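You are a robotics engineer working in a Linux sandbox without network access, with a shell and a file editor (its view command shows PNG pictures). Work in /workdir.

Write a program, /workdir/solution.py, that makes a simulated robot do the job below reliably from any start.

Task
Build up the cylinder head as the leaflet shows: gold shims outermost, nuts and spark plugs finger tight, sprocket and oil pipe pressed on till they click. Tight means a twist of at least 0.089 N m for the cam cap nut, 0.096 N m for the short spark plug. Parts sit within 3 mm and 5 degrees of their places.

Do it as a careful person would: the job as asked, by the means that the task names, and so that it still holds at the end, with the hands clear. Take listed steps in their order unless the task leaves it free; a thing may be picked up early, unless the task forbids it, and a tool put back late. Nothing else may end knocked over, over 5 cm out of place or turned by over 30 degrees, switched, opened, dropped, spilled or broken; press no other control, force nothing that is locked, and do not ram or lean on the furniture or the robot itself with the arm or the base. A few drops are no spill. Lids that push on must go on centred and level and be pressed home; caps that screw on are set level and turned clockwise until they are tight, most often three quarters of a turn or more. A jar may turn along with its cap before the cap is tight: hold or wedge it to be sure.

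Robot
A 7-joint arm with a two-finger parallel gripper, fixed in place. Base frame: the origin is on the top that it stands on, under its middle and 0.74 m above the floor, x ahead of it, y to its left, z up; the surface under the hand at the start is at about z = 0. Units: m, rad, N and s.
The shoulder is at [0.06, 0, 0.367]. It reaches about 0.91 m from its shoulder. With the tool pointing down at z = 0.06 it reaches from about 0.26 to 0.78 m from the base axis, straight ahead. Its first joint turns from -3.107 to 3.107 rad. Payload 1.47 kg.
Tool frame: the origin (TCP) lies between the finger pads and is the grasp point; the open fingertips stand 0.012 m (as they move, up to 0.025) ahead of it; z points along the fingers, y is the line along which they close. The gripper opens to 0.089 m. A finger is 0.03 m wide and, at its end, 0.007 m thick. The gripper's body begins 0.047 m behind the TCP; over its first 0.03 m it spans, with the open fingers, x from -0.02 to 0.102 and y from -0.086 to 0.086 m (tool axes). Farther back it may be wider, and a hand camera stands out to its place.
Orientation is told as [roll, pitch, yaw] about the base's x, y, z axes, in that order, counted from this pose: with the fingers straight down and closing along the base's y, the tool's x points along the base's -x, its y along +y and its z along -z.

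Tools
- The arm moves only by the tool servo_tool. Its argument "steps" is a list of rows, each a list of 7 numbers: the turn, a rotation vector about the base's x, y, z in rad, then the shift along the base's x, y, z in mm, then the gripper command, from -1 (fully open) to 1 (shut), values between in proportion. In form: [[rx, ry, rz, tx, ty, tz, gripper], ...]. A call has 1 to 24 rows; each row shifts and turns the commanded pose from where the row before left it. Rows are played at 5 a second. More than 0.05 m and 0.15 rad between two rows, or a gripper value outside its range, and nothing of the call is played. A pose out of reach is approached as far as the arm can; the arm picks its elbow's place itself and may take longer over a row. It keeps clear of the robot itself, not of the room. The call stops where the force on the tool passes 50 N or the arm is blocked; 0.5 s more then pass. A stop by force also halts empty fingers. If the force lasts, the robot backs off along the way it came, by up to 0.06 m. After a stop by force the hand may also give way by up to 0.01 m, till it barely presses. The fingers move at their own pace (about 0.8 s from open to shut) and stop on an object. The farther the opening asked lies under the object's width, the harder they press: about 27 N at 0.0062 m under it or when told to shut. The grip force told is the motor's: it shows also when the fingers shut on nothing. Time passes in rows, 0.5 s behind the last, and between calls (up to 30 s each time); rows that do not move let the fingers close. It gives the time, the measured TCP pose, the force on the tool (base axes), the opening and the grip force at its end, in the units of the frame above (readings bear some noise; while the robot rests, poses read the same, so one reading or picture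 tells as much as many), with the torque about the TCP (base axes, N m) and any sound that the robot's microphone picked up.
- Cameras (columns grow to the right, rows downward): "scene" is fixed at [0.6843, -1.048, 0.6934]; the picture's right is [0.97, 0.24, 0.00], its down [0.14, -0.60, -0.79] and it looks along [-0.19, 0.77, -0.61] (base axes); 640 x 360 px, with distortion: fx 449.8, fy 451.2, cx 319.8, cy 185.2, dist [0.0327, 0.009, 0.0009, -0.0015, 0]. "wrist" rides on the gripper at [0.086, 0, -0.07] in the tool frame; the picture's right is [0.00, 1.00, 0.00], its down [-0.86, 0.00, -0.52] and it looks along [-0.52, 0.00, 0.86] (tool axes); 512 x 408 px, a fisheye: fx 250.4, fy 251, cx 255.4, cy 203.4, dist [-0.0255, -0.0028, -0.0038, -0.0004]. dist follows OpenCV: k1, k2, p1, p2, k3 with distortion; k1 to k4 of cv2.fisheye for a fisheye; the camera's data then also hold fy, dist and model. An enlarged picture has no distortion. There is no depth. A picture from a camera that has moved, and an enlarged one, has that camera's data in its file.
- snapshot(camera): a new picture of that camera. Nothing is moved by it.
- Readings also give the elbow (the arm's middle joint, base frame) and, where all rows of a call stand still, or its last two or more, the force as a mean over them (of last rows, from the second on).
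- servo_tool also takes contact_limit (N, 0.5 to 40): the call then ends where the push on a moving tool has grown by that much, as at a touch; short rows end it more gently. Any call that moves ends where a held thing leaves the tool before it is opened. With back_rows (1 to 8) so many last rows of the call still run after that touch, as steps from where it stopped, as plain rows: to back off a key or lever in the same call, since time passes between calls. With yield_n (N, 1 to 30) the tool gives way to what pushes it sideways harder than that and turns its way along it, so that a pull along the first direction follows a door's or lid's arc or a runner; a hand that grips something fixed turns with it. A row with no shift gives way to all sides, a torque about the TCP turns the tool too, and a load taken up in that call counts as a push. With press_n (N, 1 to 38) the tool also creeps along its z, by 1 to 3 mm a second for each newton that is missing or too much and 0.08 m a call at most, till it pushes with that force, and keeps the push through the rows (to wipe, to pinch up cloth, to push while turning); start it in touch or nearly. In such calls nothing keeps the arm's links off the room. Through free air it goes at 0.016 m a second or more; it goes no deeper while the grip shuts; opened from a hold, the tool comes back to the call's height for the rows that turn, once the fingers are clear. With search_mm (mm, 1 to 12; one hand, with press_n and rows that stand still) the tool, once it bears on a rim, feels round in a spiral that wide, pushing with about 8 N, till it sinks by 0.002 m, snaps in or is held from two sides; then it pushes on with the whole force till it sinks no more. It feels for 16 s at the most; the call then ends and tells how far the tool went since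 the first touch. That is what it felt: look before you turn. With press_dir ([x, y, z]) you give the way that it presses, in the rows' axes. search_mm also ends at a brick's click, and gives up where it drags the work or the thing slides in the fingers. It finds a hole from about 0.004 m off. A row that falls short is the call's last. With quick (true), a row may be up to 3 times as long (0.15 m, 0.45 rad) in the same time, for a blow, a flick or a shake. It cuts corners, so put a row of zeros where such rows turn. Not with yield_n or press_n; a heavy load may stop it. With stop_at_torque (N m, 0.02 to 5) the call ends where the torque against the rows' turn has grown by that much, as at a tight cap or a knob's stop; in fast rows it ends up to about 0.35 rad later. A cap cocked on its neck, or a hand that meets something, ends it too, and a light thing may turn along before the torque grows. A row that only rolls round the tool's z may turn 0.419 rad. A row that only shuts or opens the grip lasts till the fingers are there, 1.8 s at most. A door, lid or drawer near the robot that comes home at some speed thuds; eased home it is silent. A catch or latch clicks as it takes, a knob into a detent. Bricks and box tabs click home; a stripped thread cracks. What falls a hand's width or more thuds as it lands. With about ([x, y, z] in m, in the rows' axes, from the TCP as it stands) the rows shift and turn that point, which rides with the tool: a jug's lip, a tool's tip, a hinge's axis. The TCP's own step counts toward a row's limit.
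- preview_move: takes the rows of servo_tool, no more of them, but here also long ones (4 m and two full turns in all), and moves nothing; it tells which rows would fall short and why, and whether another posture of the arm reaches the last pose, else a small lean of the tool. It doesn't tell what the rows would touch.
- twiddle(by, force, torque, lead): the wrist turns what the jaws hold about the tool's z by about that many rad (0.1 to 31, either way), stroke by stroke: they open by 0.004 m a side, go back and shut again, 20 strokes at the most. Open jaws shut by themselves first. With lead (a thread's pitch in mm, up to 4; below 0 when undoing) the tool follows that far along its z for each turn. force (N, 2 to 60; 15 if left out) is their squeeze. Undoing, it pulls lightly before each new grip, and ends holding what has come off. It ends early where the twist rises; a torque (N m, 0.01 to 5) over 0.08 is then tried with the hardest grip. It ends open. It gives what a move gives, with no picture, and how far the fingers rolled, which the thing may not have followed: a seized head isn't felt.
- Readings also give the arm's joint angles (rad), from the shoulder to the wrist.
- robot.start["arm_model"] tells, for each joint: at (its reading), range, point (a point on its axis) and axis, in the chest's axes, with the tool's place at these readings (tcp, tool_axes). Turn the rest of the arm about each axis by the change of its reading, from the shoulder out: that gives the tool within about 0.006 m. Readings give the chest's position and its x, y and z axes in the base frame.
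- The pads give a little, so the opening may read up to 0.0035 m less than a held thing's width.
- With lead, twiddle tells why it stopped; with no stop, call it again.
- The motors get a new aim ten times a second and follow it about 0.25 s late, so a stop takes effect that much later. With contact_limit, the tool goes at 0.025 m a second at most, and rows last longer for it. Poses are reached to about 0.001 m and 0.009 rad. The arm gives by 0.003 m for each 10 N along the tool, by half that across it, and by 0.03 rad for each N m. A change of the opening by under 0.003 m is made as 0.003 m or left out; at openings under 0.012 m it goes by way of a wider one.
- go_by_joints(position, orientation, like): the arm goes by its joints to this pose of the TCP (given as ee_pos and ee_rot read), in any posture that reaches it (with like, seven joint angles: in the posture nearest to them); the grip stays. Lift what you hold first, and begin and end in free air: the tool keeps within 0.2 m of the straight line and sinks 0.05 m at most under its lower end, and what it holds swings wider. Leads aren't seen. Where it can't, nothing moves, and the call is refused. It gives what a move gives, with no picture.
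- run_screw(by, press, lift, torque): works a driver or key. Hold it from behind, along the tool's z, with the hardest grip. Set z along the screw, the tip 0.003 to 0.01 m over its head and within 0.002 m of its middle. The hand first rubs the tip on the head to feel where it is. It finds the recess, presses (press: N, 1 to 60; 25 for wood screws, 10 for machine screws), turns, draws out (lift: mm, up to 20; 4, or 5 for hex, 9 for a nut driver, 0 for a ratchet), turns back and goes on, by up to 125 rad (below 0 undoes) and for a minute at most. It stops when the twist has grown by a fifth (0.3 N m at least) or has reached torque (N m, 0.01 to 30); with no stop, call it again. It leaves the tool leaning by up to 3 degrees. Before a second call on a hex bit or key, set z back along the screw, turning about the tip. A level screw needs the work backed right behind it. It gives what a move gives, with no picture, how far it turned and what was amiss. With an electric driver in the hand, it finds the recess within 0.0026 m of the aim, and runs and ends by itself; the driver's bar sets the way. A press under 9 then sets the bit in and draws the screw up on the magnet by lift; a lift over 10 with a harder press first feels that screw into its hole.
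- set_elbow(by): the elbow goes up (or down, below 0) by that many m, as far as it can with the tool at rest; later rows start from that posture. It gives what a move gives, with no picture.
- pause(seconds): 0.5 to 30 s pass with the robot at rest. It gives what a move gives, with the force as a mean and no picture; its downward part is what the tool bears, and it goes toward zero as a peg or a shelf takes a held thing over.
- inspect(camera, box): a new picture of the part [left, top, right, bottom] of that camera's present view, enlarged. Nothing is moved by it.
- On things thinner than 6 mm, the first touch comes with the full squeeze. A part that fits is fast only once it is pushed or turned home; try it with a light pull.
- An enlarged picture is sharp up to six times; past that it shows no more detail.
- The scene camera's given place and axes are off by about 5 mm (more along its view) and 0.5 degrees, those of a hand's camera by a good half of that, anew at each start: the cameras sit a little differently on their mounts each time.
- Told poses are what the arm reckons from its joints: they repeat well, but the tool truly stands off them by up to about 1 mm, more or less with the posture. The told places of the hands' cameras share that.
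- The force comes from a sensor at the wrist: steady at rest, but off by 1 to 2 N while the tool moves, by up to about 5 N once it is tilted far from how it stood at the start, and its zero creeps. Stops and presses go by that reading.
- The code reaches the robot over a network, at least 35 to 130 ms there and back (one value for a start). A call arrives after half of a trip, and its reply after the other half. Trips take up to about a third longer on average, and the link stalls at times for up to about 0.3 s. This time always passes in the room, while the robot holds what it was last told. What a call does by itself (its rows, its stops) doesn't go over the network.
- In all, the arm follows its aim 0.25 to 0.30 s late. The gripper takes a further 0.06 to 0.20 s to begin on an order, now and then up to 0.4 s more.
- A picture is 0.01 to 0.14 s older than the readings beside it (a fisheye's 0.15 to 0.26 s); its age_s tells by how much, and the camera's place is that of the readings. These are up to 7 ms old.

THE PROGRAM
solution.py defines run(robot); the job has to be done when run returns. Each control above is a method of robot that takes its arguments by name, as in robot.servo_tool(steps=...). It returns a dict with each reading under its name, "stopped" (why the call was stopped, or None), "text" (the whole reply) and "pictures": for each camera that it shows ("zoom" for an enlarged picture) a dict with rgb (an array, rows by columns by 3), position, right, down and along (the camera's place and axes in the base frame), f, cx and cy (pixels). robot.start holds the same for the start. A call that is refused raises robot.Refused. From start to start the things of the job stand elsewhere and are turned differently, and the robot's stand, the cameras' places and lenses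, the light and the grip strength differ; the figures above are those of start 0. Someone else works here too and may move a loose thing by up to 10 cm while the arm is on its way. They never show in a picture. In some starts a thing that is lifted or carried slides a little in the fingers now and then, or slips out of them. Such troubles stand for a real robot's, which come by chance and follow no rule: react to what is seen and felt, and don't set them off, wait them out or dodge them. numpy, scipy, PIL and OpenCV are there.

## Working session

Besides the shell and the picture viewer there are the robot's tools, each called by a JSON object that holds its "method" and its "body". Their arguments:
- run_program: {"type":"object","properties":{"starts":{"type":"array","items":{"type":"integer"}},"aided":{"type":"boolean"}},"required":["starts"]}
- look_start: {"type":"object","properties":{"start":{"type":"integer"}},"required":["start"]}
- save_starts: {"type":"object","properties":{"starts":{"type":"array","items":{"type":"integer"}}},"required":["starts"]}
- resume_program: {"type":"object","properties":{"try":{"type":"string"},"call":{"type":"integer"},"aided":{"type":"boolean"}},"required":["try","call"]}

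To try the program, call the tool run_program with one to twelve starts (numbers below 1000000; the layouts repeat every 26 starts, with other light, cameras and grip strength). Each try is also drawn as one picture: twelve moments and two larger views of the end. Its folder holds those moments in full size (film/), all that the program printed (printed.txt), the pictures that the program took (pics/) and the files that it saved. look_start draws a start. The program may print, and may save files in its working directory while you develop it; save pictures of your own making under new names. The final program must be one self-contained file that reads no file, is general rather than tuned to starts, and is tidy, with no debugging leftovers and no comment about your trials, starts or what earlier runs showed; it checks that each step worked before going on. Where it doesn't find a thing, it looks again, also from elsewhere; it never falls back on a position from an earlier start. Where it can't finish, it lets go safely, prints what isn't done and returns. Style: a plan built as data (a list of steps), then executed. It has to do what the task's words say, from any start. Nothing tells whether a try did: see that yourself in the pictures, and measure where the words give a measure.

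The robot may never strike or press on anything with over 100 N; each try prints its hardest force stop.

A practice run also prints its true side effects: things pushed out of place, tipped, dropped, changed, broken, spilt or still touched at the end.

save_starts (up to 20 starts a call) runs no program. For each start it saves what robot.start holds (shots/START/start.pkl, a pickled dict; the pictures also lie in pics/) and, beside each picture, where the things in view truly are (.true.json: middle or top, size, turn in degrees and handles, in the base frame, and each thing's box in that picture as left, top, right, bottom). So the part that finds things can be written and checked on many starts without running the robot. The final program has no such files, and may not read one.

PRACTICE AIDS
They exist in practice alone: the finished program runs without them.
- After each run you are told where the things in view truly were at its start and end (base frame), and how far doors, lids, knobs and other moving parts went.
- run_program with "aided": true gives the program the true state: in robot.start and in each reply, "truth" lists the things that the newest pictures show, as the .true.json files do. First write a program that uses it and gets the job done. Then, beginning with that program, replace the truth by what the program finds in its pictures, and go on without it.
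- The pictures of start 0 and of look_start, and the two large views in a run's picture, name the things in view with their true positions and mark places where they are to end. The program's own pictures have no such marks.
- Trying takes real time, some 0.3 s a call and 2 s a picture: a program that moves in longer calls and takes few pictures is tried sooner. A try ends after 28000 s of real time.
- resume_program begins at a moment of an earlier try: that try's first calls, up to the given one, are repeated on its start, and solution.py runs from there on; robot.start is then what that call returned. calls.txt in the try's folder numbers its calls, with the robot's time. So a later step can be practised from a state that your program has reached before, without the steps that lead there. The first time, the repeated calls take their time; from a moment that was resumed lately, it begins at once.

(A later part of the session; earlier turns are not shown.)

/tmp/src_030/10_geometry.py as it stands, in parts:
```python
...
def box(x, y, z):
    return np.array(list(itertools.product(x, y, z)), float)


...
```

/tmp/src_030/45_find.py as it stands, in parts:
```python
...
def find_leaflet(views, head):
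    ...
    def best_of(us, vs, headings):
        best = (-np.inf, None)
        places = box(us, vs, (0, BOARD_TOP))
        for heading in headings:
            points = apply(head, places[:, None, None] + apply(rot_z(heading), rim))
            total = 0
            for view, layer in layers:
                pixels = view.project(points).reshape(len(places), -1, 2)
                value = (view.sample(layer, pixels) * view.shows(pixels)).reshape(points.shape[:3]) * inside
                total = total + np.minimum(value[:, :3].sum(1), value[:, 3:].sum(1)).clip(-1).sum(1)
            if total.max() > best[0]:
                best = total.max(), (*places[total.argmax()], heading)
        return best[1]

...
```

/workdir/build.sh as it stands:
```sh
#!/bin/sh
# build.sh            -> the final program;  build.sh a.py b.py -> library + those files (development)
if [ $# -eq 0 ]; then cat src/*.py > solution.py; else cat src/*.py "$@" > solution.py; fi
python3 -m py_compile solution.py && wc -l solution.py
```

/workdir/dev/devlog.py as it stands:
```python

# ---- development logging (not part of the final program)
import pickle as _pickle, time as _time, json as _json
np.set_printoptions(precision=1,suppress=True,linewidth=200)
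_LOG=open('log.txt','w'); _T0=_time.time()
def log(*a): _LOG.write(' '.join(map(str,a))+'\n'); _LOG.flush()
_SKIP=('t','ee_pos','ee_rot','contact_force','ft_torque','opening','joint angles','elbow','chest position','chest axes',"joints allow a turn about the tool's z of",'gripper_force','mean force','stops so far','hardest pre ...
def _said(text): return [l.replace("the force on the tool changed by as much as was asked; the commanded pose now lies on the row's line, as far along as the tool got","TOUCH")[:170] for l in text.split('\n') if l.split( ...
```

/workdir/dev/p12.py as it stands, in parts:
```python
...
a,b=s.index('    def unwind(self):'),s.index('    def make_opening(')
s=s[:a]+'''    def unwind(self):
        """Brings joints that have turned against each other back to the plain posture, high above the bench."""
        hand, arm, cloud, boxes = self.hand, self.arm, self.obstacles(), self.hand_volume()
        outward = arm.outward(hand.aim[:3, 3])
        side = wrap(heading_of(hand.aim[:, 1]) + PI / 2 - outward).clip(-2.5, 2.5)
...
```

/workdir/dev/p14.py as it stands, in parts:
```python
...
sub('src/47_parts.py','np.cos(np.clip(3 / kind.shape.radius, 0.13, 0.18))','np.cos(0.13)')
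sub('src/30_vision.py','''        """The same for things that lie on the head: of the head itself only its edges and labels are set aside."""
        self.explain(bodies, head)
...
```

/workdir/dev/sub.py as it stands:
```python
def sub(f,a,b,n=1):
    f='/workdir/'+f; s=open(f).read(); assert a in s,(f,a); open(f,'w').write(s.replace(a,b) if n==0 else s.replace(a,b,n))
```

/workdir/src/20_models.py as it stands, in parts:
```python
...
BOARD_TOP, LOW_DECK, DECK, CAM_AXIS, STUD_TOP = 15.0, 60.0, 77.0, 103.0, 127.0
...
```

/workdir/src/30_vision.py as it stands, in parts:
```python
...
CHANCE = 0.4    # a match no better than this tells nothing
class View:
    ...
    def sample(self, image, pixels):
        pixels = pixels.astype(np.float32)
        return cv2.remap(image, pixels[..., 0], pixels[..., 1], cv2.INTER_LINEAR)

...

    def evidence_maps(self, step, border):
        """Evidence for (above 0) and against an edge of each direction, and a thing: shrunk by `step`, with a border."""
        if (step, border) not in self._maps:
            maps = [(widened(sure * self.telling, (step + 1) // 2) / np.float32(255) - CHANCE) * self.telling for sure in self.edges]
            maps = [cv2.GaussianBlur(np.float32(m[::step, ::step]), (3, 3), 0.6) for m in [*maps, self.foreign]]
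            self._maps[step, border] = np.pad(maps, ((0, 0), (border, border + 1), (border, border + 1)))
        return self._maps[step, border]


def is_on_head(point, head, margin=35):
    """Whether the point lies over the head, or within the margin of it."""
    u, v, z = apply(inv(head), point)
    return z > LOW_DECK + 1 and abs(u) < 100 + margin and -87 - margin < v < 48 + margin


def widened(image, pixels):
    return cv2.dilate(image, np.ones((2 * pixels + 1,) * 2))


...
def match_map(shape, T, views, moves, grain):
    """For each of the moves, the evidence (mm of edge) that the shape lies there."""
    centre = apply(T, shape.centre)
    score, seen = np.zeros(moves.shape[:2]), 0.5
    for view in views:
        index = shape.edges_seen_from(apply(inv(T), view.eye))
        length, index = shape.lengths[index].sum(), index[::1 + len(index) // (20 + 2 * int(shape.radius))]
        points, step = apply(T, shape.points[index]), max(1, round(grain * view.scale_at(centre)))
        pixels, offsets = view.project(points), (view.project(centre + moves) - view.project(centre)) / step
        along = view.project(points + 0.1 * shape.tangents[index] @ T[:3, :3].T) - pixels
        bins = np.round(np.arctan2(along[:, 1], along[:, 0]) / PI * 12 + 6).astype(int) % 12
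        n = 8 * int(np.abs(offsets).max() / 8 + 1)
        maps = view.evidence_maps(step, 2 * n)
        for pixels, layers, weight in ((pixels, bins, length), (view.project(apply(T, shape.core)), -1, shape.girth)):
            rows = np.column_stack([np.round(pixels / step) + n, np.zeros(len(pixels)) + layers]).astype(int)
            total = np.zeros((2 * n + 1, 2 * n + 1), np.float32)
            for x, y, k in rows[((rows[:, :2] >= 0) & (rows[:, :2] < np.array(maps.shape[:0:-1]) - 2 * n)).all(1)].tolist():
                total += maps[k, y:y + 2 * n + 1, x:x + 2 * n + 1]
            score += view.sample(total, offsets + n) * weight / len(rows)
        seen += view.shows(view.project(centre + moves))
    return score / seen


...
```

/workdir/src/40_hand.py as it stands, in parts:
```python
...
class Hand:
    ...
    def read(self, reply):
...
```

```bash
cd /workdir; python3 - <<'EOF'
import cv2,glob,numpy as np
fs=[glob.glob('runs/032_start5/ov/%03d_*'%n)[0] for n in (160,161,162,163,165,166,178,180,186,187,191,194)]
ims=[cv2.resize(cv2.imread(f),(400,400)) for f in fs]
cv2.imwrite('v/a.png',np.vstack([np.hstack(ims[i:i+4]) for i in (0,4,8)]))
EOF
grep -n "stock" runs/032_start5/log.txt | head -3 | cut -c1-400
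```

```text
4:  35.3 stock cap(-311,144,24 z1.0) cap(-89,197,9 z-0.0) tapp(-260,-141,11 z1.0) tapp(-239,162,26 z1.0) nut(-350,68,6 z1.0) nut(-306,88,21 z1.0) nut(130,28,21 z1.0) nut(-159,114,21 z1.0) tapp(36,91,26 z1.0) tapp(0,-140,11 z1.0) plug(182,61,26 z0.1) plug(251,-47,25 z0.0) shims ['g', 'b', 'g', 'b'] 68s
137: 683.4 stock nut(-178,-100,21 z1.0) nut(-159,114,21 z1.0) plug(-419,-48,10 z0.0) plug(251,-47,25 z0.0) nut(-388,66,6 z1.0) shims ['g', 'b', 'g', 'b'] 1s
222:1350.2 stock plug(-419,-48,10 z0.0) plug(269,-57,25 z0.0) shims ['g', 'b', 'g', 'b'] 3s
```

View /workdir/v/a.png

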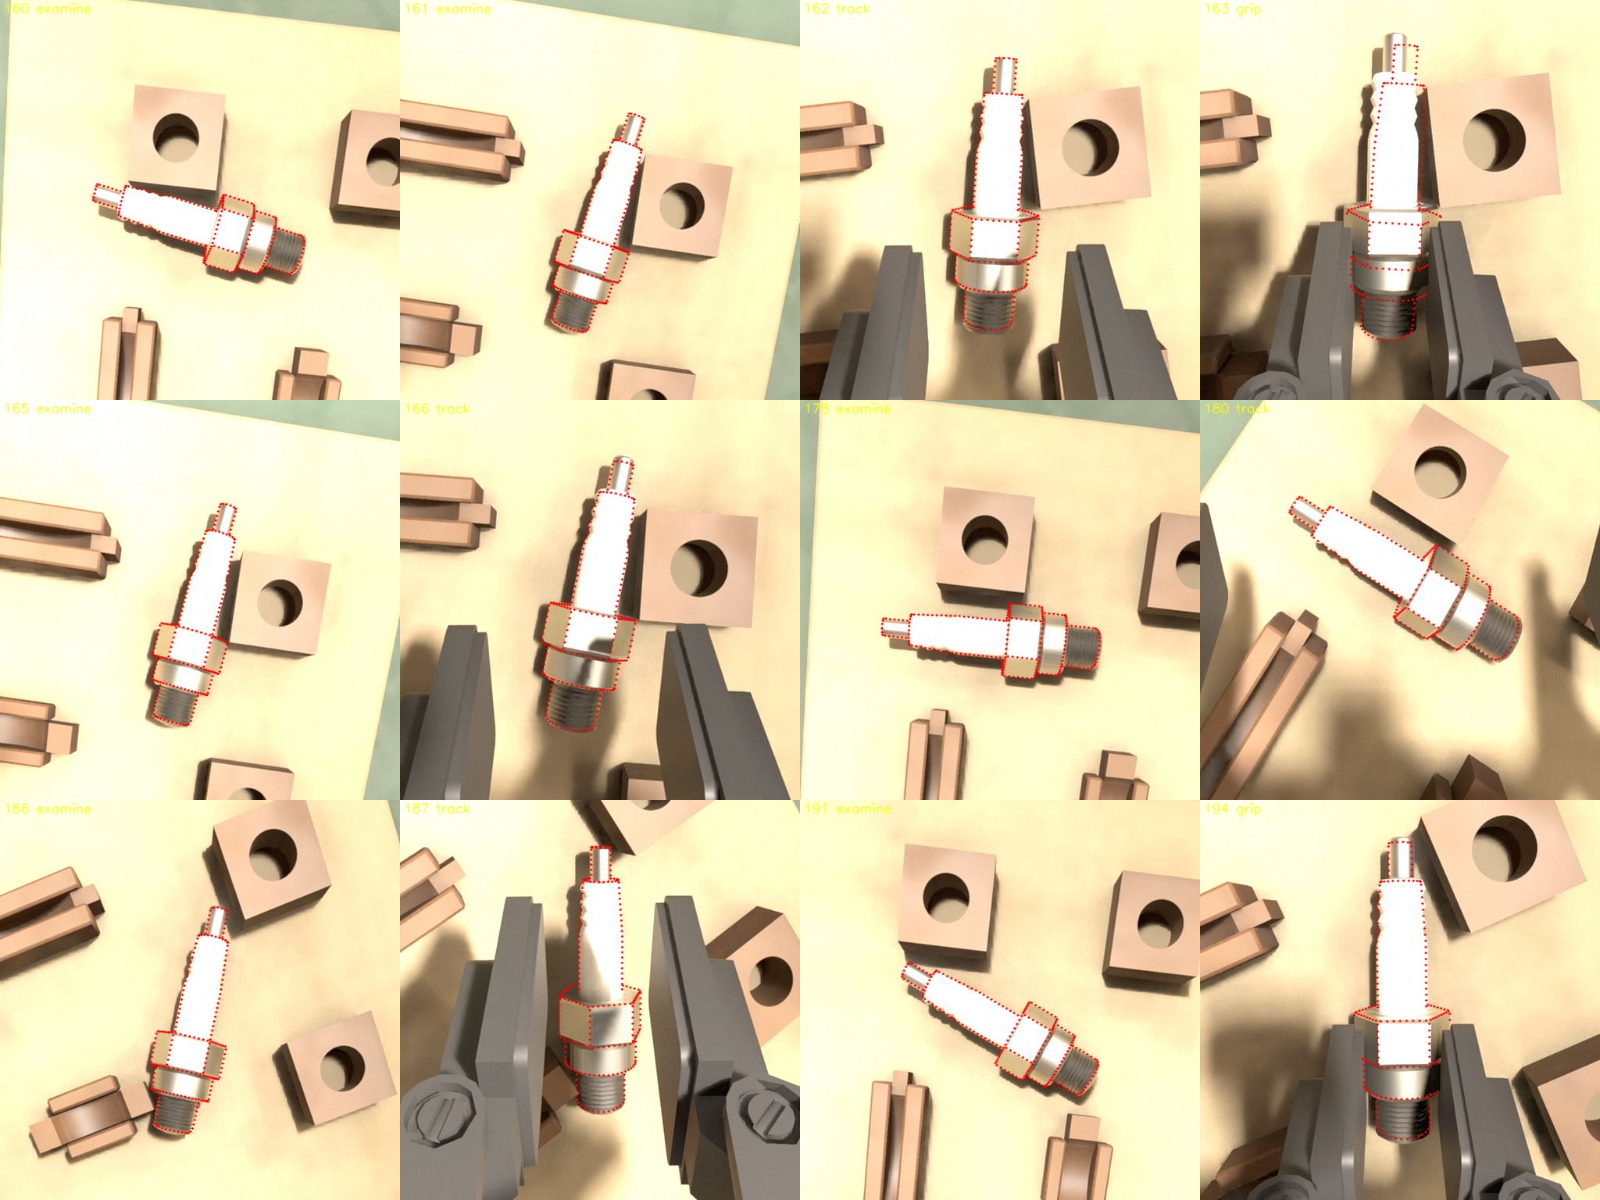

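```bash
cd /workdir; ./build.sh dev/devlog.py dev/trace.py; cp -r src /tmp/src_033
```

```text
2415 solution.py
```

{"method": "run_program", "body": {"starts": [9,10,11,12,15,18,20,22], "aided": true}}

```text
start 9: the program ran to its end; ended at 1660 s after 577 calls; force stops 0; side effects: none; picture: runs/033_start9/film.png
truly, at the start (base frame, m): bucket tappet middle [0.522, -0.008, 0.027], turned -104.0 degrees; gold valve shim middle [0.435, 0.025, 0.025], turned 90.0 degrees; bucket tappet middle [0.238, 0.228, 0.027], turned -92.0 degrees; blue valve shim middle [0.435, 0.072, 0.025], turned 90.0 degrees; bucket tappet middle [0.552, 0.205, 0.012], turned -158.0 degrees; blue valve shim middle [0.435, 0.166, 0.025], turned 90.0 degrees; bucket tappet middle [0.348, 0.2, 0.027], turned -173.0 degrees; gold valve shim middle [0.435, 0.119, 0.025], turned 90.0 degrees; twin camshaft middle [0.277, 0.349, 0.075], turned -85.0 degrees; cam bearing cap middle [0.269, 0.09, 0.025], turned -89.0 degrees; cam bearing cap middle [0.566, 0.083, 0.009], turned -170.0 degrees; thrust spacer middle [0.405, 0.555, 0.035], turned -180.0 degrees; cam cap nut middle [0.338, 0.016, 0.022], turned 146.0 degrees; cam cap nut middle [0.381, -0.029, 0.007], turned -112.0 degrees; cam cap nut middle [0.519, 0.139, 0.022], turned 95.0 degrees; cam cap nut middle [0.482, 0.149, 0.022], turned -120.0 degrees
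truly, at the end (base frame, m): bucket tappet middle [0.408, 0.252, 0.075], turned -13.0 degrees; bucket tappet middle [0.408, 0.308, 0.075], turned -58.0 degrees; bucket tappet middle [0.408, 0.352, 0.075], turned -71.0 degrees; bucket tappet middle [0.408, 0.408, 0.075], turned -100.0 degrees; twin camshaft middle [0.408, 0.348, 0.103], turned 0.0 degrees; cam bearing cap middle [0.408, 0.28, 0.112], turned -90.0 degrees; cam bearing cap middle [0.408, 0.38, 0.112], turned -90.0 degrees; thrust spacer middle [0.408, 0.439, 0.102], turned 0.0 degrees; cam cap nut middle [0.431, 0.38, 0.125], turned -91.0 degrees; cam cap nut middle [0.385, 0.38, 0.125], turned 87.0 degrees; cam cap nut middle [0.385, 0.28, 0.125], turned -155.0 degrees; cam cap nut middle [0.431, 0.28, 0.125], turned -47.0 degrees; cam sprocket middle [0.408, 0.451, 0.103], turned -177.0 degrees; copper oil pipe middle [0.373, 0.33, 0.095], turned 90.0 degrees; short spark plug middle [0.472, 0.38, 0.085], turned -128.0 degrees; short spark plug middle [0.472, 0.28, 0.085], turned 96.0 degrees
The cylinder head is built up.

start 10: the program ran to its end; ended at 2117 s after 802 calls; force stops 0; side effects: none; picture: runs/033_start10/film.png
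truly, at the start (base frame, m): bucket tappet middle [0.738, 0.128, 0.013], turned 141.0 degrees; gold valve shim middle [0.75, -0.064, 0.025], turned 135.0 degrees; bucket tappet middle [0.827, -0.056, 0.012], turned -104.0 degrees; blue valve shim middle [0.716, -0.03, 0.025], turned 135.0 degrees; bucket tappet middle [0.491, 0.037, 0.027], turned -135.0 degrees; blue valve shim middle [0.65, 0.036, 0.025], turned 135.0 degrees; bucket tappet middle [0.533, 0.281, 0.027], turned -85.0 degrees; gold valve shim middle [0.683, 0.003, 0.025], turned 135.0 degrees; twin camshaft middle [0.409, 0.053, 0.075], turned -53.0 degrees; cam bearing cap middle [0.633, -0.145, 0.025], turned 135.0 degrees; cam bearing cap middle [0.554, -0.143, 0.025], turned -115.0 degrees; thrust spacer middle [0.354, 0.29, 0.035], turned -135.0 degrees; cam cap nut middle [0.727, -0.088, 0.022], turned 32.0 degrees; cam cap nut middle [0.692, -0.076, 0.022], turned -56.0 degrees; cam cap nut middle [0.771, 0.053, 0.022], turned -2.0 degrees; cam cap nut middle [0.569, -0.197, 0.007], turned -165.0 degrees
truly, at the end (base frame, m): bucket tappet middle [0.459, 0.188, 0.075], turned -83.0 degrees; bucket tappet middle [0.53, 0.117, 0.075], turned -39.0 degrees; twin camshaft middle [0.501, 0.145, 0.103], turned 45.0 degrees; cam bearing cap middle [0.479, 0.168, 0.112], turned 135.0 degrees; cam bearing cap middle [0.55, 0.097, 0.112], turned 135.0 degrees; thrust spacer middle [0.438, 0.21, 0.102], turned -135.0 degrees; cam cap nut middle [0.533, 0.081, 0.125], turned 131.0 degrees; cam cap nut middle [0.566, 0.114, 0.125], turned 32.0 degrees; cam cap nut middle [0.495, 0.184, 0.125], turned 75.0 degrees; cam cap nut middle [0.463, 0.152, 0.125], turned 42.0 degrees; cam sprocket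 middle [0.429, 0.219, 0.103], turned 45.0 degrees; copper oil pipe middle [0.489, 0.108, 0.095], turned -45.0 degrees; short spark plug middle [0.524, 0.213, 0.085], turned -51.0 degrees; short spark plug middle [0.595, 0.142, 0.085], turned 143.0 degrees; finned head casting middle [0.528, 0.147, 0.071], turned 135.0 degrees; cylinder head parts board middle [0.498, 0.117, 0.036], turned 135.0 degrees
The cylinder head is built up.

start 11: the program ran to its end; ended at 1877 s after 734 calls; force stops 0; side effects: none; picture: runs/033_start11/film.png
truly, at the start (base frame, m): bucket tappet middle [0.439, 0.107, 0.027], turned 96.0 degrees; gold valve shim middle [0.485, 0.025, 0.025], turned 90.0 degrees; bucket tappet middle [0.602, 0.027, 0.012], turned -46.0 degrees; blue valve shim middle [0.485, 0.072, 0.025], turned 90.0 degrees; bucket tappet middle [0.254, 0.064, 0.013], turned 94.0 degrees; blue valve shim middle [0.485, 0.166, 0.025], turned 90.0 degrees; bucket tappet middle [0.255, 0.262, 0.013], turned -88.0 degrees; gold valve shim middle [0.485, 0.119, 0.025], turned 90.0 degrees; twin camshaft middle [0.327, 0.349, 0.075], turned -69.0 degrees; cam bearing cap middle [0.323, -0.01, 0.02], turned 36.0 degrees; cam bearing cap middle [0.575, 0.147, 0.025], turned 3.0 degrees; thrust spacer middle [0.455, 0.555, 0.035], turned -180.0 degrees; cam cap nut middle [0.445, 0.029, 0.022], turned 64.0 degrees; cam cap nut middle [0.425, 0.072, 0.022], turned 90.0 degrees; cam cap nut middle [0.276, 0.308, 0.007], turned -5.0 degrees; cam cap nut middle [0.3, 0.388, 0.022], turned 81.0 degrees
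truly, at the end (base frame, m): bucket tappet middle [0.458, 0.308, 0.075], turned 168.0 degrees; gold valve shim middle [0.458, 0.252, 0.088], turned -180.0 degrees; bucket tappet middle [0.458, 0.252, 0.075], turned -118.0 degrees; bucket tappet middle [0.458, 0.352, 0.075], turned -7.0 degrees; twin camshaft middle [0.458, 0.348, 0.103], turned 0.0 degrees; cam bearing cap middle [0.458, 0.381, 0.112], turned 90.0 degrees; cam bearing cap middle [0.458, 0.28, 0.112], turned 90.0 degrees; thrust spacer middle [0.458, 0.439, 0.102], turned 0.0 degrees; cam cap nut middle [0.481, 0.28, 0.125], turned 134.0 degrees; cam cap nut middle [0.435, 0.28, 0.125], turned -168.0 degrees; cam cap nut middle [0.435, 0.38, 0.125], turned 147.0 degrees; cam cap nut middle [0.481, 0.38, 0.125], turned 28.0 degrees; cam sprocket middle [0.458, 0.451, 0.103], turned -1.0 degrees; copper oil pipe middle [0.423, 0.33, 0.095], turned 90.0 degrees; short spark plug middle [0.522, 0.38, 0.085], turned -163.0 degrees; short spark plug middle [0.522, 0.28, 0.085], turned -6.0 degrees
The cylinder head is built up.

start 12: the program did not end by itself; ended at 42 s after 33 calls; force stops 0; side effects: none; picture: runs/033_start12/film.png
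truly, at the start (base frame, m): bucket tappet middle [0.513, -0.306, 0.027], turned -94.0 degrees; gold valve shim middle [0.361, -0.325, 0.025], turned 45.0 degrees; bucket tappet middle [0.412, -0.336, 0.027], turned 136.0 degrees; blue valve shim middle [0.394, -0.292, 0.025], turned 45.0 degrees; bucket tappet middle [0.372, -0.407, 0.012], turned 157.0 degrees; blue valve shim middle [0.46, -0.226, 0.025], turned 45.0 degrees; bucket tappet middle [0.392, -0.135, 0.027], turned 7.0 degrees; gold valve shim middle [0.427, -0.259, 0.025], turned 45.0 degrees; twin camshaft middle [0.478, 0.015, 0.075], turned -45.0 degrees; cam bearing cap middle [0.36, -0.187, 0.025], turned -92.0 degrees; cam bearing cap middle [0.431, 0.001, 0.025], turned -127.0 degrees; thrust spacer middle [0.714, 0.07, 0.035], turned 135.0 degrees; cam cap nut middle [0.297, -0.287, 0.022], turned 99.0 degrees; cam cap nut middle [0.266, -0.272, 0.022], turned 81.0 degrees; cam cap nut middle [0.23, -0.23, 0.022], turned -43.0 degrees; cam cap nut middle [0.373, -0.042, 0.022], turned -40.0 degrees
truly, at the end (base frame, m): bucket tappet middle [0.513, -0.306, 0.027], turned -94.0 degrees; gold valve shim middle [0.361, -0.325, 0.025], turned 45.0 degrees; bucket tappet middle [0.412, -0.336, 0.027], turned 136.0 degrees; blue valve shim middle [0.394, -0.292, 0.025], turned 45.0 degrees; bucket tappet middle [0.372, -0.407, 0.012], turned 157.0 degrees; blue valve shim middle [0.46, -0.226, 0.025], turned 45.0 degrees; bucket tappet middle [0.392, -0.135, 0.027], turned 7.0 degrees; gold valve shim middle [0.427, -0.259, 0.025], turned 45.0 degrees; twin camshaft middle [0.478, 0.015, 0.075], turned -45.0 degrees; cam bearing cap middle [0.36, -0.187, 0.025], turned -92.0 degrees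; cam bearing cap middle [0.431, 0.001, 0.025], turned -127.0 degrees; thrust spacer middle [0.714, 0.07, 0.035], turned 135.0 degrees; cam cap nut middle [0.297, -0.287, 0.022], turned 99.0 degrees; cam cap nut middle [0.266, -0.272, 0.022], turned 81.0 degrees; cam cap nut middle [0.23, -0.23, 0.022], turned -43.0 degrees; cam cap nut middle [0.373, -0.042, 0.022], turned -40.0 degrees

start 15: the program did not end by itself; ended at 37 s after 32 calls; force stops 0; side effects: none; picture: runs/033_start15/film.png
truly, at the start (base frame, m): bucket tappet middle [0.568, 0.154, 0.013], turned 88.0 degrees; gold valve shim middle [0.435, 0.125, 0.025], turned 90.0 degrees; bucket tappet middle [0.566, 0.347, 0.014], turned 89.0 degrees; blue valve shim middle [0.435, 0.172, 0.025], turned 90.0 degrees; bucket tappet middle [0.499, 0.127, 0.027], turned -146.0 degrees; blue valve shim middle [0.435, 0.266, 0.025], turned 90.0 degrees; bucket tappet middle [0.304, 0.323, 0.027], turned 77.0 degrees; gold valve shim middle [0.435, 0.219, 0.025], turned 90.0 degrees; twin camshaft middle [0.277, 0.449, 0.075], turned -42.0 degrees; cam bearing cap middle [0.531, 0.255, 0.025], turned -176.0 degrees; cam bearing cap middle [0.479, 0.257, 0.025], turned 177.0 degrees; thrust spacer middle [0.405, 0.655, 0.035], turned -180.0 degrees; cam cap nut middle [0.313, 0.075, 0.007], turned -104.0 degrees; cam cap nut middle [0.379, 0.068, 0.007], turned -31.0 degrees; cam cap nut middle [0.425, 0.094, 0.022], turned -96.0 degrees; cam cap nut middle [0.493, 0.191, 0.022], turned 166.0 degrees
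truly, at the end (base frame, m): bucket tappet middle [0.568, 0.154, 0.013], turned 88.0 degrees; gold valve shim middle [0.435, 0.125, 0.025], turned 90.0 degrees; bucket tappet middle [0.566, 0.347, 0.014], turned 89.0 degrees; blue valve shim middle [0.435, 0.172, 0.025], turned 90.0 degrees; bucket tappet middle [0.499, 0.127, 0.027], turned -146.0 degrees; blue valve shim middle [0.435, 0.266, 0.025], turned 90.0 degrees; bucket tappet middle [0.304, 0.323, 0.027], turned 77.0 degrees; gold valve shim middle [0.435, 0.219, 0.025], turned 90.0 degrees; twin camshaft middle [0.277, 0.449, 0.075], turned -42.0 degrees; cam bearing cap middle [0.531, 0.255, 0.025], turned -176.0 degrees; cam bearing cap middle [0.479, 0.257, 0.025], turned 177.0 degrees; thrust spacer middle [0.405, 0.655, 0.035], turned -180.0 degrees; cam cap nut middle [0.313, 0.075, 0.007], turned -104.0 degrees; cam cap nut middle [0.379, 0.068, 0.007], turned -31.0 degrees; cam cap nut middle [0.425, 0.094, 0.022], turned -96.0 degrees; cam cap nut middle [0.493, 0.191, 0.022], turned 166.0 degrees

start 18: the program did not end by itself; ended at 37 s after 32 calls; force stops 0; side effects: none; picture: runs/033_start18/film.png
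truly, at the start (base frame, m): bucket tappet middle [0.478, -0.674, 0.027], turned 21.0 degrees; gold valve shim middle [0.385, -0.675, 0.025], turned 90.0 degrees; bucket tappet middle [0.273, -0.6, 0.027], turned 68.0 degrees; blue valve shim middle [0.385, -0.628, 0.025], turned 90.0 degrees; bucket tappet middle [0.3, -0.514, 0.027], turned -180.0 degrees; blue valve shim middle [0.385, -0.534, 0.025], turned 90.0 degrees; bucket tappet middle [0.501, -0.366, 0.012], turned -167.0 degrees; gold valve shim middle [0.385, -0.581, 0.025], turned 90.0 degrees; twin camshaft middle [0.227, -0.351, 0.075], turned -90.0 degrees; cam bearing cap middle [0.165, -0.685, 0.019], turned -76.0 degrees; cam bearing cap middle [0.207, -0.512, 0.025], turned 169.0 degrees; thrust spacer middle [0.355, -0.145, 0.035], turned -180.0 degrees; cam cap nut middle [0.279, -0.688, 0.022], turned -150.0 degrees; cam cap nut middle [0.356, -0.745, 0.007], turned -116.0 degrees; cam cap nut middle [0.212, -0.615, 0.022], turned 156.0 degrees; cam cap nut middle [0.501, -0.467, 0.007], turned -136.0 degrees
truly, at the end (base frame, m): bucket tappet middle [0.478, -0.674, 0.027], turned 21.0 degrees; gold valve shim middle [0.385, -0.675, 0.025], turned 90.0 degrees; bucket tappet middle [0.273, -0.6, 0.027], turned 68.0 degrees; blue valve shim middle [0.385, -0.628, 0.025], turned 90.0 degrees; bucket tappet middle [0.3, -0.514, 0.027], turned -180.0 degrees; blue valve shim middle [0.385, -0.534, 0.025], turned 90.0 degrees; bucket tappet middle [0.501, -0.366, 0.012], turned -167.0 degrees; gold valve shim middle [0.385, -0.581, 0.025], turned 90.0 degrees; twin camshaft middle [0.227, -0.351, 0.075], turned -90.0 degrees; cam bearing cap middle [0.165, -0.685, 0.019], turned -76.0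 degrees; cam bearing cap middle [0.207, -0.512, 0.025], turned 169.0 degrees; thrust spacer middle [0.355, -0.145, 0.035], turned -180.0 degrees; cam cap nut middle [0.279, -0.688, 0.022], turned -150.0 degrees; cam cap nut middle [0.356, -0.745, 0.007], turned -116.0 degrees; cam cap nut middle [0.212, -0.615, 0.022], turned 156.0 degrees; cam cap nut middle [0.501, -0.467, 0.007], turned -136.0 degrees

start 20: the program ran to its end; ended at 2029 s after 734 calls; force stops 0; side effects: none; picture: runs/033_start20/film.png
truly, at the start (base frame, m): bucket tappet middle [0.562, -0.217, 0.012], turned -95.0 degrees; gold valve shim middle [0.361, -0.255, 0.025], turned 45.0 degrees; bucket tappet middle [0.637, -0.167, 0.013], turned -133.0 degrees; blue valve shim middle [0.394, -0.221, 0.025], turned 45.0 degrees; bucket tappet middle [0.38, -0.059, 0.027], turned 168.0 degrees; blue valve shim middle [0.46, -0.155, 0.025], turned 45.0 degrees; bucket tappet middle [0.3, -0.072, 0.027], turned 137.0 degrees; gold valve shim middle [0.427, -0.188, 0.025], turned 45.0 degrees; twin camshaft middle [0.478, 0.086, 0.075], turned -128.0 degrees; cam bearing cap middle [0.447, -0.343, 0.009], turned 124.0 degrees; cam bearing cap middle [0.402, -0.1, 0.025], turned 131.0 degrees; thrust spacer middle [0.714, 0.141, 0.035], turned 135.0 degrees; cam cap nut middle [0.275, -0.243, 0.007], turned 1.0 degrees; cam cap nut middle [0.329, -0.2, 0.022], turned -17.0 degrees; cam cap nut middle [0.476, -0.111, 0.022], turned 121.0 degrees; cam cap nut middle [0.554, 0.109, 0.022], turned -39.0 degrees
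truly, at the end (base frame, m): bucket tappet middle [0.541, -0.036, 0.075], turned -22.0 degrees; bucket tappet middle [0.612, 0.035, 0.075], turned -1.0 degrees; blue valve shim middle [0.541, -0.037, 0.088], turned 119.0 degrees; bucket tappet middle [0.502, -0.075, 0.075], turned -101.0 degrees; blue valve shim middle [0.572, -0.005, 0.088], turned 90.0 degrees; bucket tappet middle [0.572, -0.005, 0.075], turned -177.0 degrees; gold valve shim middle [0.612, 0.034, 0.088], turned 118.0 degrees; twin camshaft middle [0.57, -0.008, 0.103], turned -46.0 degrees; cam bearing cap middle [0.592, 0.015, 0.112], turned -135.0 degrees; cam bearing cap middle [0.522, -0.056, 0.112], turned -135.0 degrees; thrust spacer middle [0.634, 0.056, 0.102], turned 135.0 degrees; cam cap nut middle [0.609, -0.001, 0.125], turned 43.0 degrees; cam cap nut middle [0.538, -0.072, 0.125], turned -7.0 degrees; cam cap nut middle [0.505, -0.039, 0.125], turned -106.0 degrees; cam sprocket middle [0.642, 0.065, 0.103], turned -45.0 degrees; copper oil pipe middle [0.532, 0.004, 0.095], turned 45.0 degrees
The cylinder head is built up.

start 22: the program ran to its end; ended at 1874 s after 656 calls; force stops 0; side effects: none; picture: runs/033_start22/film.png
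truly, at the start (base frame, m): bucket tappet middle [0.421, 0.242, 0.027], turned 57.0 degrees; gold valve shim middle [0.535, 0.075, 0.025], turned 90.0 degrees; bucket tappet middle [0.613, 0.006, 0.014], turned 0.0 degrees; blue valve shim middle [0.535, 0.122, 0.025], turned 90.0 degrees; bucket tappet middle [0.626, 0.269, 0.027], turned 126.0 degrees; blue valve shim middle [0.535, 0.216, 0.025], turned 90.0 degrees; bucket tappet middle [0.356, 0.255, 0.027], turned 36.0 degrees; gold valve shim middle [0.535, 0.169, 0.025], turned 90.0 degrees; twin camshaft middle [0.377, 0.399, 0.075], turned -84.0 degrees; cam bearing cap middle [0.367, 0.097, 0.025], turned 138.0 degrees; cam bearing cap middle [0.343, 0.175, 0.025], turned 167.0 degrees; thrust spacer middle [0.505, 0.605, 0.035], turned -180.0 degrees; cam cap nut middle [0.445, 0.082, 0.022], turned 76.0 degrees; cam cap nut middle [0.471, 0.041, 0.022], turned -41.0 degrees; cam cap nut middle [0.347, 0.418, 0.022], turned 92.0 degrees; cam cap nut middle [0.437, 0.342, 0.022], turned 154.0 degrees
truly, at the end (base frame, m): bucket tappet middle [0.508, 0.402, 0.075], turned 158.0 degrees; bucket tappet middle [0.508, 0.458, 0.075], turned -44.0 degrees; blue valve shim middle [0.508, 0.359, 0.088], turned 164.0 degrees; bucket tappet middle [0.508, 0.302, 0.075], turned -167.0 degrees; blue valve shim middle [0.509, 0.402, 0.088], turned 135.0 degrees; bucket tappet middle [0.508, 0.358, 0.075], turned 98.0 degrees; gold valve shim middle [0.509, 0.458, 0.088], turned 163.0 degrees; twin camshaft middle [0.508, 0.399, 0.103], turned -180.0 degrees; cam bearing cap middle [0.507, 0.43, 0.112], turned -90.0 degrees; cam bearing cap middle [0.508, 0.331, 0.112], turned -90.0 degrees; thrust spacer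 middle [0.508, 0.489, 0.102], turned 0.0 degrees; cam cap nut middle [0.531, 0.33, 0.125], turned -166.0 degrees; cam cap nut middle [0.485, 0.33, 0.125], turned 74.0 degrees; cam cap nut middle [0.485, 0.43, 0.125], turned -90.0 degrees; cam cap nut middle [0.531, 0.43, 0.125], turned 87.0 degrees; cam sprocket middle [0.508, 0.502, 0.103], turned -180.0 degrees
The cylinder head is built up.
```

```bash
cd /workdir; for s in 12 15 18; do echo == $s; ls -la --time-style=full-iso runs/033_start$s | cut -c24-; cat runs/033_start$s/printed.txt | tail -5; tail -3 runs/033_start$s/log.txt | cut -c1-200; tail -2 runs/033_start$s/calls.txt; done; for s in 9 10 11 20 22; do ls -la --time-style=full-iso runs/033_start$s/pics | sed -n 4p | cut -c24-; tail -1 runs/033_start$s/log.txt; done; free -m; cat /sys/fs/cgroup/memory.max /sys/fs/cgroup/memory.peak /sys/fs/cgroup/memory.events 2>/dev/null; dmesg 2>/dev/null | tail; df -h /workdir /tmp
```

```text
== 12

nt    4096 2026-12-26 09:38:21.396664163 +0000 .
nt    4096 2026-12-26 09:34:40.548657334 +0000 ..
nt     635 1970-01-01 00:00:00.000000000 +0000 calls.txt
nt    4096 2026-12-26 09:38:21.316664160 +0000 film
nt 1312898 1970-01-01 00:00:00.000000000 +0000 film.png
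nt    1574 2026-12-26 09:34:50.130855791 +0000 joints.txt
nt     147 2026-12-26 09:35:03.465162414 +0000 log.txt
nt    4096 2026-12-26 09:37:26.932662479 +0000 pics
nt       0 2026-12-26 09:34:03.244656181 +0000 printed.txt
nt  128295 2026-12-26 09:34:02.916465400 +0000 solution.py
nt   50368 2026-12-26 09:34:50.940657656 +0000 state.pkl
/workdir/runs/033_start12
  17.6 head (557.9,-90.7,0.0) 45.0 0.87/0.87/0.89/0.87
  41.8   verify 0.29 0.03 0.00 0.01 0.42 0.34 0.35 0.44 dropped 0
32 41.8 s servo_tool
33 41.9 s inspect
== 15

nt    4096 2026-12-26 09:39:15.148665825 +0000 .
nt    4096 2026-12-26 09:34:40.548657334 +0000 ..
nt     614 1970-01-01 00:00:00.000000000 +0000 calls.txt
nt    4096 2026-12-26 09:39:14.844665815 +0000 film
nt 1378317 1970-01-01 00:00:00.000000000 +0000 film.png
nt    1469 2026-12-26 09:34:50.316657636 +0000 joints.txt
nt     148 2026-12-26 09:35:05.176658096 +0000 log.txt
nt    4096 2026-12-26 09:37:26.928662479 +0000 pics
nt       0 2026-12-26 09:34:06.856675402 +0000 printed.txt
nt  128295 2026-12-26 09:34:06.496518882 +0000 solution.py
nt   50368 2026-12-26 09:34:51.352657668 +0000 state.pkl
/workdir/runs/033_start15
  17.5 head (408.0,430.3,0.0) 90.0 0.87/0.87/0.87/0.87
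  37.1   verify 0.37 0.02 -0.02 0.01 0.43 0.38 0.22 0.26 dropped 0
31 37.1 s servo_tool
32 37.1 s inspect
== 18

nt    4096 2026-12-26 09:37:34.864662724 +0000 .
nt    4096 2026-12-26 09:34:40.548657334 +0000 ..
nt     612 1970-01-01 00:00:00.000000000 +0000 calls.txt
nt    4096 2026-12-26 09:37:34.704662719 +0000 film
nt 1379117 1970-01-01 00:00:00.000000000 +0000 film.png
nt    1516 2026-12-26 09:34:46.585996109 +0000 joints.txt
nt     150 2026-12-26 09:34:56.988657843 +0000 log.txt
nt    4096 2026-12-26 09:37:26.940662479 +0000 pics
nt       0 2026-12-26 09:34:02.858510898 +0000 printed.txt
nt  128295 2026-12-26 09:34:02.504192094 +0000 solution.py
nt   50368 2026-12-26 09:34:47.468657548 +0000 state.pkl
/workdir/runs/033_start18
  16.2 head (358.7,-369.4,0.0) 90.0 0.87/0.87/0.89/0.85
  37.2   verify 0.39 0.04 -0.00 -0.02 0.40 0.42 0.39 0.33 dropped 0
31 37.2 s servo_tool
32 37.2 s inspect
t    275 1970-01-01 00:00:00.000000000 +0000 000_scene.json
1660.3 END real 2416s
t    275 1970-01-01 00:00:00.000000000 +0000 000_scene.json
2117.0 END real 3063s
t    274 1970-01-01 00:00:00.000000000 +0000 000_scene.json
1876.8 END real 2660s
t    272 1970-01-01 00:00:00.000000000 +0000 000_scene.json
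2029.2 END real 2844s
t    273 1970-01-01 00:00:00.000000000 +0000 000_scene.json
1873.6 END real 2632s
               total        used        free      shared  buff/cache   available
Mem:            3984         361        3579          13         278        3623
Swap:              0           0           0
Filesystem      Size  Used Avail Use% Mounted on
/dev/vda        252G  4.6G   77G   6% /
/dev/vda        252G  4.6G   77G   6% /
```

```bash
cd /workdir/dev; cat > p18.py <<'EOF'
from sub import sub
s=open('/workdir/src/30_vision.py').read()
a=s.index('    def evidence_maps(self'); b=s.index('def is_on_head(')
s=s[:a]+'''    def evidence_maps(self, step, border):
        """Evidence in percent for (above 0) and against an edge of each direction, and a thing: shrunk by `step`, with a border."""
        if step not in self._maps or self._maps[step][0] < border:
            maps = [(widened(sure * self.telling, (step + 1) // 2) / np.float32(255) - CHANCE) * self.telling for sure in self.edges]
            maps = [cv2.GaussianBlur(np.float32(100 * m[::step, ::step]), (3, 3), 0.6).round() for m in [*maps, self.foreign]]
            self._maps[step] = border, np.pad(np.int16(maps), ((0, 0), (border, border + 1), (border, border + 1)))
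        widest, maps = self._maps[step]
        return maps[:, widest - border:border - widest or None, widest - border:border - widest or None]


'''+s[b:]
open('/workdir/src/30_vision.py','w').write(s)
sub('src/30_vision.py','total = np.zeros((2 * n + 1, 2 * n + 1), np.float32)','total = np.zeros((2 * n + 1, 2 * n + 1), np.int16)')
sub('src/30_vision.py','score += view.sample(total, offsets + n) * weight / len(rows)','score += view.sample(np.float32(total), offsets + n) * weight / len(rows) / 100')
sub('src/45_find.py','''        places = box(us, vs, (0, BOARD_TOP))
        for heading in headings:
''','''        for heading, places in itertools.product(headings, np.array_split(box(us, vs, (0, BOARD_TOP)), 8)):
''')
EOF
python3 p18.py; sed -i 's/^print(len(bench.parts), .*/print([(p.kind.name[:3],p.centre.round()[:2].tolist()) for p in bench.parts[8:]], sum(m[1].nbytes for v in views for m in v._maps.values())\/1e6, [len(v._maps) for v in views]); print(show(L),show(bench.leaflet))/' t81.py; python3 t81.py; grep -m1 stock ../runs/033_start9/log.txt; awk '$1>1340 && $1<1530' ../runs/033_start20/log.txt | cut -c1-220;  awk '$1>1825 && $1<1900' ../runs/033_start20/log.txt | cut -c1-220
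```

```text
imports                      now   45 peak   45 MB 0s
lib                          now   97 peak   98 MB 1s
[4, 5, 6, 7, 8, 9, 10, 11, 12, 13, 14, 15, 16]
views                        now  209 peak  215 MB 1s
[(512, 512, 3), (512, 512, 3)]
3 10
leaflet                      now  209 peak  232 MB 6s
forget                       now  233 peak  233 MB 7s
stock                        now  373 peak  372 MB 47s
[('cap', [270.0, 90.0]), ('cap', [566.0, 83.0]), ('tap', [523.0, -7.0]), ('tap', [349.0, 200.0]), ('nut', [339.0, 16.0]), ('nut', [482.0, 150.0]), ('nut', [519.0, 140.0]), ('tap', [553.0, 206.0]), ('plu', [485.0, 698.0]), ('plu', [265.0, 593.0]), ('nut', [382.0, -28.0]), ('tap', [238.0, 228.0])] 100.664824 [2, 2, 2, 2, 2, 2, 3, 3, 2, 2]
p[157.3 427.9   5.3] z[-0.03 -0.01  1.  ] x[-0.24  0.97 -0.  ] p[157.3 427.9   5.3] z[-0.03 -0.01  1.  ] x[-0.24  0.97 -0.  ]
  41.2 stock cap(-240,138,24 z1.0) cap(-248,-158,15 z0.2) tapp(-338,-114,27 z1.0) tapp(-130,59,26 z1.0) nut(-314,69,21 z1.0) nut(-181,-74,21 z1.0) nut(-191,-111,21 z1.0) tapp(-125,-145,11 z1.0) plug(366,-78,6 z-0.0) plug(261,142,24 z-0.0) nut(-359,26,6 z1.0) tapp(-102,169,26 z1.0) shims ['g', 'b', 'g', 'b'] 212s
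1341.7   push True gap -0.5 aside 0.1 F (0.1,-0.1,-1.7)
1344.1   gauge views 1 best 0.88 head 0.86 gap -0.9 aside 0.1  TRUE-est(1.1,-0.0,-0.9) t90
1344.1 PLAN sprocket at (122, 0) (290.2,3.6,48.0)z0.00 seat c0.2 w55 20/0 o65 > 20/0 o65 at (118.3,-0.0,117.2) 0s
1353.2   track True 0.96 len153 moved (0.3,-0.3,-0.0) 
1359.0   grip w54.9 0.97 dhand(0.8,0.3,0.3) (-0.0,-0.2,-0.0) 
1361.0    said ['stopped in row 3: the held thing left the tool; the commanded pose is now the measured one'] at (285.6,3.1,111.4) F (-1.1,-0.6,-1.2) w6.6
1361.0 PRINT sprocket at (122, 0): it slipped out of the fingers
1370.6 examine sprocket False (290.2,3.6,48.0)z0.00 moved (0.0,0.0,0.0) ev -47 -53 -5 -72 -44 -43 es -15/0.32 -9/0.31 
1379.4   verify -0.00 dropped 0
1379.4 stock plug(-423,-18,10 z0.0) plug(102,-128,24 z-0.0) spro(260,2,21 z1.0) shims ['g', 'b', 'g', 'b'] 0s
1388.5 examine sprocket True (260.0,2.0,22.1)z1.00 moved (-0.2,-0.9,0.1) ev 32 30 -3 89 77 2 es 33/0.53 35/0.54 
1388.5 ASIDE sprocket at (122, 0) (260.0,2.0,22.1)z1.00 c1.6 w55 0/0 to (-181.6,-79.2,40.1)
1388.5 PLAN sprocket at (122, 0) (260.0,2.0,22.1)z1.00 DOWN c1.6 w55 0/0 o65 > 0/0 o65 at (-181.6,-79.2,40.1) 3s
1395.7   track False 0.35 len187 moved (-1.0,0.1,0.0) 
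1402.9 examine sprocket True (261.8,4.6,22.0)z1.00 moved (-0.6,3.1,-0.1) ev 37 39 -4 78 86 -2 es 33/0.53 44/0.57 
1402.9 PRINT sprocket at (122, 0): it is not as it was
1402.9 ASIDE sprocket at (122, 0) (261.8,4.6,22.0)z1.00 c1.9 w55 0/0 to (-174.8,-88.0,40.1)
1402.9 PLAN sprocket at (122, 0) (261.8,4.6,22.0)z1.00 DOWN c1.9 w55 0/0 o65 > 0/0 o65 at (-174.8,-88.0,40.1) 22s
1433.8   track False 0.24 len183 moved (1.6,-0.8,0.0) 
1441.9 examine sprocket True (261.8,4.7,22.0)z1.00 moved (-0.1,0.1,-0.0) ev 47 37 81 0 -5 80 es 44/0.57 25/0.50 
1441.9 PRINT sprocket at (122, 0): it is not as it was
1441.9 ASIDE sprocket at (122, 0) (261.8,4.7,22.0)z1.00 c2.1 w55 9/0 to (-181.4,-87.4,40.9)
1441.9 PLAN sprocket at (122, 0) (261.8,4.7,22.0)z1.00 DOWN c2.1 w55 9/0 o63 > 10/0 o65 at (-181.4,-87.4,40.9) 41s
1476.3   track False 0.35 len183 moved (-0.6,-0.5,0.0) 
1482.1   grip w53.6 0.32 dhand(0.0,0.0,0.0) (0.0,0.0,0.0) 
1493.6    said ['stopped in row 7: TOUCH'] at (-180.9,-89.3,39.9) F (-1.1,-0.8,-1.1) w53.6
1497.0   set down 0.19/0.37/0.14/0.25/0.23/0.29/0.29/0.33
1502.7 examine sprocket True (-181.3,-86.6,22.1)z1.00 moved (0.1,-2.2,0.1) ev 103 103 108 84 97 100 es 119/0.88 116/0.87 
1502.7 PLAN sprocket at (122, 0) (-181.3,-86.6,22.1)z1.00 seat c2.2 w55 60/0 o65 > -30/15 o65 at (142.1,2.6,112.9) 1s
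1508.6   track True 0.98 len190 moved (-0.2,-0.1,-0.0) 
1514.3   grip w53.9 0.95 dhand(0.0,0.2,0.2) (-0.0,-0.1,-0.0) 
1829.4 examine plug False (-423.1,85.9,10.5)z-0.00 moved (0.0,0.0,0.0) ev -209 -211 -212 -212 -210 -208 es -178/0.00 -153/0.05 -152/0.05 -157/0.03 -152/0.03 -158/0.03 
1838.5   verify  dropped 0
1838.5 stock plug(-418,169,10 z-0.1) shims ['g', 'b', 'g', 'b'] 2s
1838.5 PRINT plug at (50, -64): it is not as it was
1848.4 examine plug True (-419.4,169.2,10.0)z-0.01 moved (-0.4,-0.2,-0.3) ev 86 139 140 140 5 123 es 111/0.64 119/0.66 118/0.66 119/0.66 -60/0.27 125/0.67 
1848.4 PLAN plug at (50, -64) (-419.4,169.2,10.0)z-0.01 DOWN c1.2 w12 0/0 o22 > 0/0 o22 at (-435.3,-25.3,30.0) 16s
1870.2    said ["stopped in row 6: the arm was blocked (arm near the robot's body); the commanded pose is now the measured one"] at (-420.8,159.6,97.8) F (-1.1,-0.8,-1.3) w22.0
1870.2   route [6] -1.58 -0.47 0.64 2.95 0.18 0.80 -0.78 pred -1.58 0.06 0.26 3.05 -0.43 0.04 0.15 is -1.75 -0.18 0.72 3.04 0.23 0.32 -0.42 room 50
1870.2 PRINT plug at (50, -64): stopped on the way
1870.2 PLAN plug at (50, -64) (-419.4,169.2,10.0)z-0.01 seat c2.9 w10 -30/0 o20 > 59/0 o20 at (39.4,-82.3,119.7) 1s
1875.1   track True 0.69 len313 moved (0.3,-0.0,-0.0) 
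1880.3   grip w10.9 0.74 dhand(-0.4,0.5,0.2) (0.0,0.0,0.0) 
1888.8    said ['out of reach, approached as far as the arm can: row 1'] at (-109.4,-11.4,220.4) F (-0.8,-0.5,-2.0) w10.9
1891.8   route [20, 10] -1.85 0.34 0.67 2.58 -0.35 0.87 0.19 pred -0.60 1.27 0.44 0.90 0.40 1.67 -2.24 is -0.61 1.28 0.49 0.88 0.36 1.67 -2.22 room 50
1891.8   seat 0.70/0.77 slid (0.0,0.0,0.2) dhand(-0.0,0.0,0.0) (-0.0,0.0,-0.0) head 0.84 (0.4,-0.0,-0.2) off (-1.1,-0.5,24.6) 
1893.6   seat 0.63/0.74 slid (0.1,0.0,0.2) dhand(0.0,0.0,0.0) (0.0,0.0,-0.0) head 0.83 (-0.0,-0.0,-0.2) off (0.4,-0.3,15.6) 
1897.1    said ['stopped in row 4: TOUCH'] at (40.5,-81.1,118.3) F (-0.6,-0.8,-0.8) w10.9
1897.1   push True gap 6.0 aside 1.1 F (-0.6,-0.8,-0.8)
1899.7   gauge views 1 best 0.62 head 0.85 gap 5.2 aside 0.2 
1899.7 PLAN plug at (50, -64) (50.0,-63.8,90.2)z1.00 seat c0.3 w12 0/0 o22 > 0/0 o22 at (50.0,-64.0,123.4) 2s
```

```bash
cd /workdir; ls runs/033_start20/ov | sed -n '150,200p' | tr '\n' ' '; cat > dev/mv.py <<'EOF'
import cv2,glob,sys,numpy as np
run=sys.argv[1]; ns=[int(a) for a in sys.argv[2].split(',')]; cols=int(sys.argv[3]) if len(sys.argv)>3 else 4; S=int(sys.argv[4]) if len(sys.argv)>4 else 380
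ims=[cv2.resize(cv2.imread(glob.glob('/workdir/runs/%s/ov/%03d_*'%(run,n))[0]),(S,S)) for n in ns]
ims+=[0*ims[0]]*(-len(ims)%cols)
cv2.imwrite('/workdir/v/a.png',np.vstack([np.hstack(ims[i:i+cols]) for i in range(0,len(ims),cols)]))
EOF
```

```text
153_examine.jpg 154_examine.jpg 155_track.jpg 156_examine.jpg 157_examine.jpg 158_track.jpg 159_grip.jpg 160_down.jpg 161_examine.jpg 162_examine.jpg 163_track.jpg 164_grip.jpg 165_seat.jpg 166_seat.jpg 167_gauge.jpg 168_track.jpg 169_grip.jpg 170_seat.jpg 171_seat.jpg 172_seat.jpg 173_gauge.jpg 174_gauge.jpg 175_examine.jpg 176_examine.jpg 177_track.jpg 178_grip.jpg 179_down.jpg 180_examine.jpg 181_examine.jpg 182_track.jpg 183_grip.jpg 184_seat.jpg 185_seat.jpg 186_seat.jpg 187_seat.jpg 188_seat.jpg 189_seat.jpg 190_seat.jpg 191_seat.jpg 192_seat.jpg 193_gauge.jpg 194_track.jpg 195_grip.jpg 196_gauge.jpg 197_examine.jpg 198_examine.jpg 199_track.jpg 200_examine.jpg 201_examine.jpg 202_stock.jpg 203_stock.jpg 
```

```bash
cd /workdir; python3 dev/mv.py 033_start20 150,151,153,154,155,158,159,160 4 400; awk '$1>1514 && $1<1560' runs/033_start20/log.txt | cut -c1-220; cat src/20_models.py | grep -n -i "sprocket" 
```

```text
1514.3   grip w53.9 0.95 dhand(0.0,0.2,0.2) (-0.0,-0.1,-0.0) 
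1531.7   seat 0.83/0.82 slid (0.1,-0.0,1.0) dhand(0.1,-0.0,0.1) (-0.0,-0.0,-0.0) head 0.63 (-0.2,0.2,-0.1) off (33.8,-0.6,0.5) 
1533.5   seat 0.80/0.77 slid (-0.2,0.0,1.3) dhand(0.0,0.0,0.0) (0.0,0.0,0.0) head 0.64 (-0.3,0.5,-0.1) off (21.7,-0.2,-0.0) 
1537.7    said ['heard: snap'] at (138.5,3.5,113.5) F (3.3,-2.5,-3.8) w53.9
1538.9   push True gap 0.1 aside 0.4 F (1.3,-0.2,-2.7)
1538.9   click True tool (138.5,3.2,113.3)
1541.5   gauge views 1 best 0.86 head 0.75 gap -0.4 aside 0.1 
1541.5 PLAN oil pipe at (0, 35) (250.0,97.5,47.2)z1.00 seat c0.1 w12 0/0 o22 > 0/0 o22 at (-6.0,35.0,136.5) 1s
1548.9   track True 0.74 len242 moved (-0.2,0.8,0.0) 
1554.2   grip w12.9 0.76 dhand(0.3,0.3,-0.0) (-0.1,0.2,-0.0) 
26:OVERHANG = Shape([box((100, 185), (-72, 72), (0, 50))], spacing=50)     # where the sprocket keeps the hand from the board
57:SPROCKET = Shape([lathe([(-7, 12.3), (-6.3, 13), (6.3, 13), (7, 12.3)]), rod(-2.2, 2.2, 27.3)],
```

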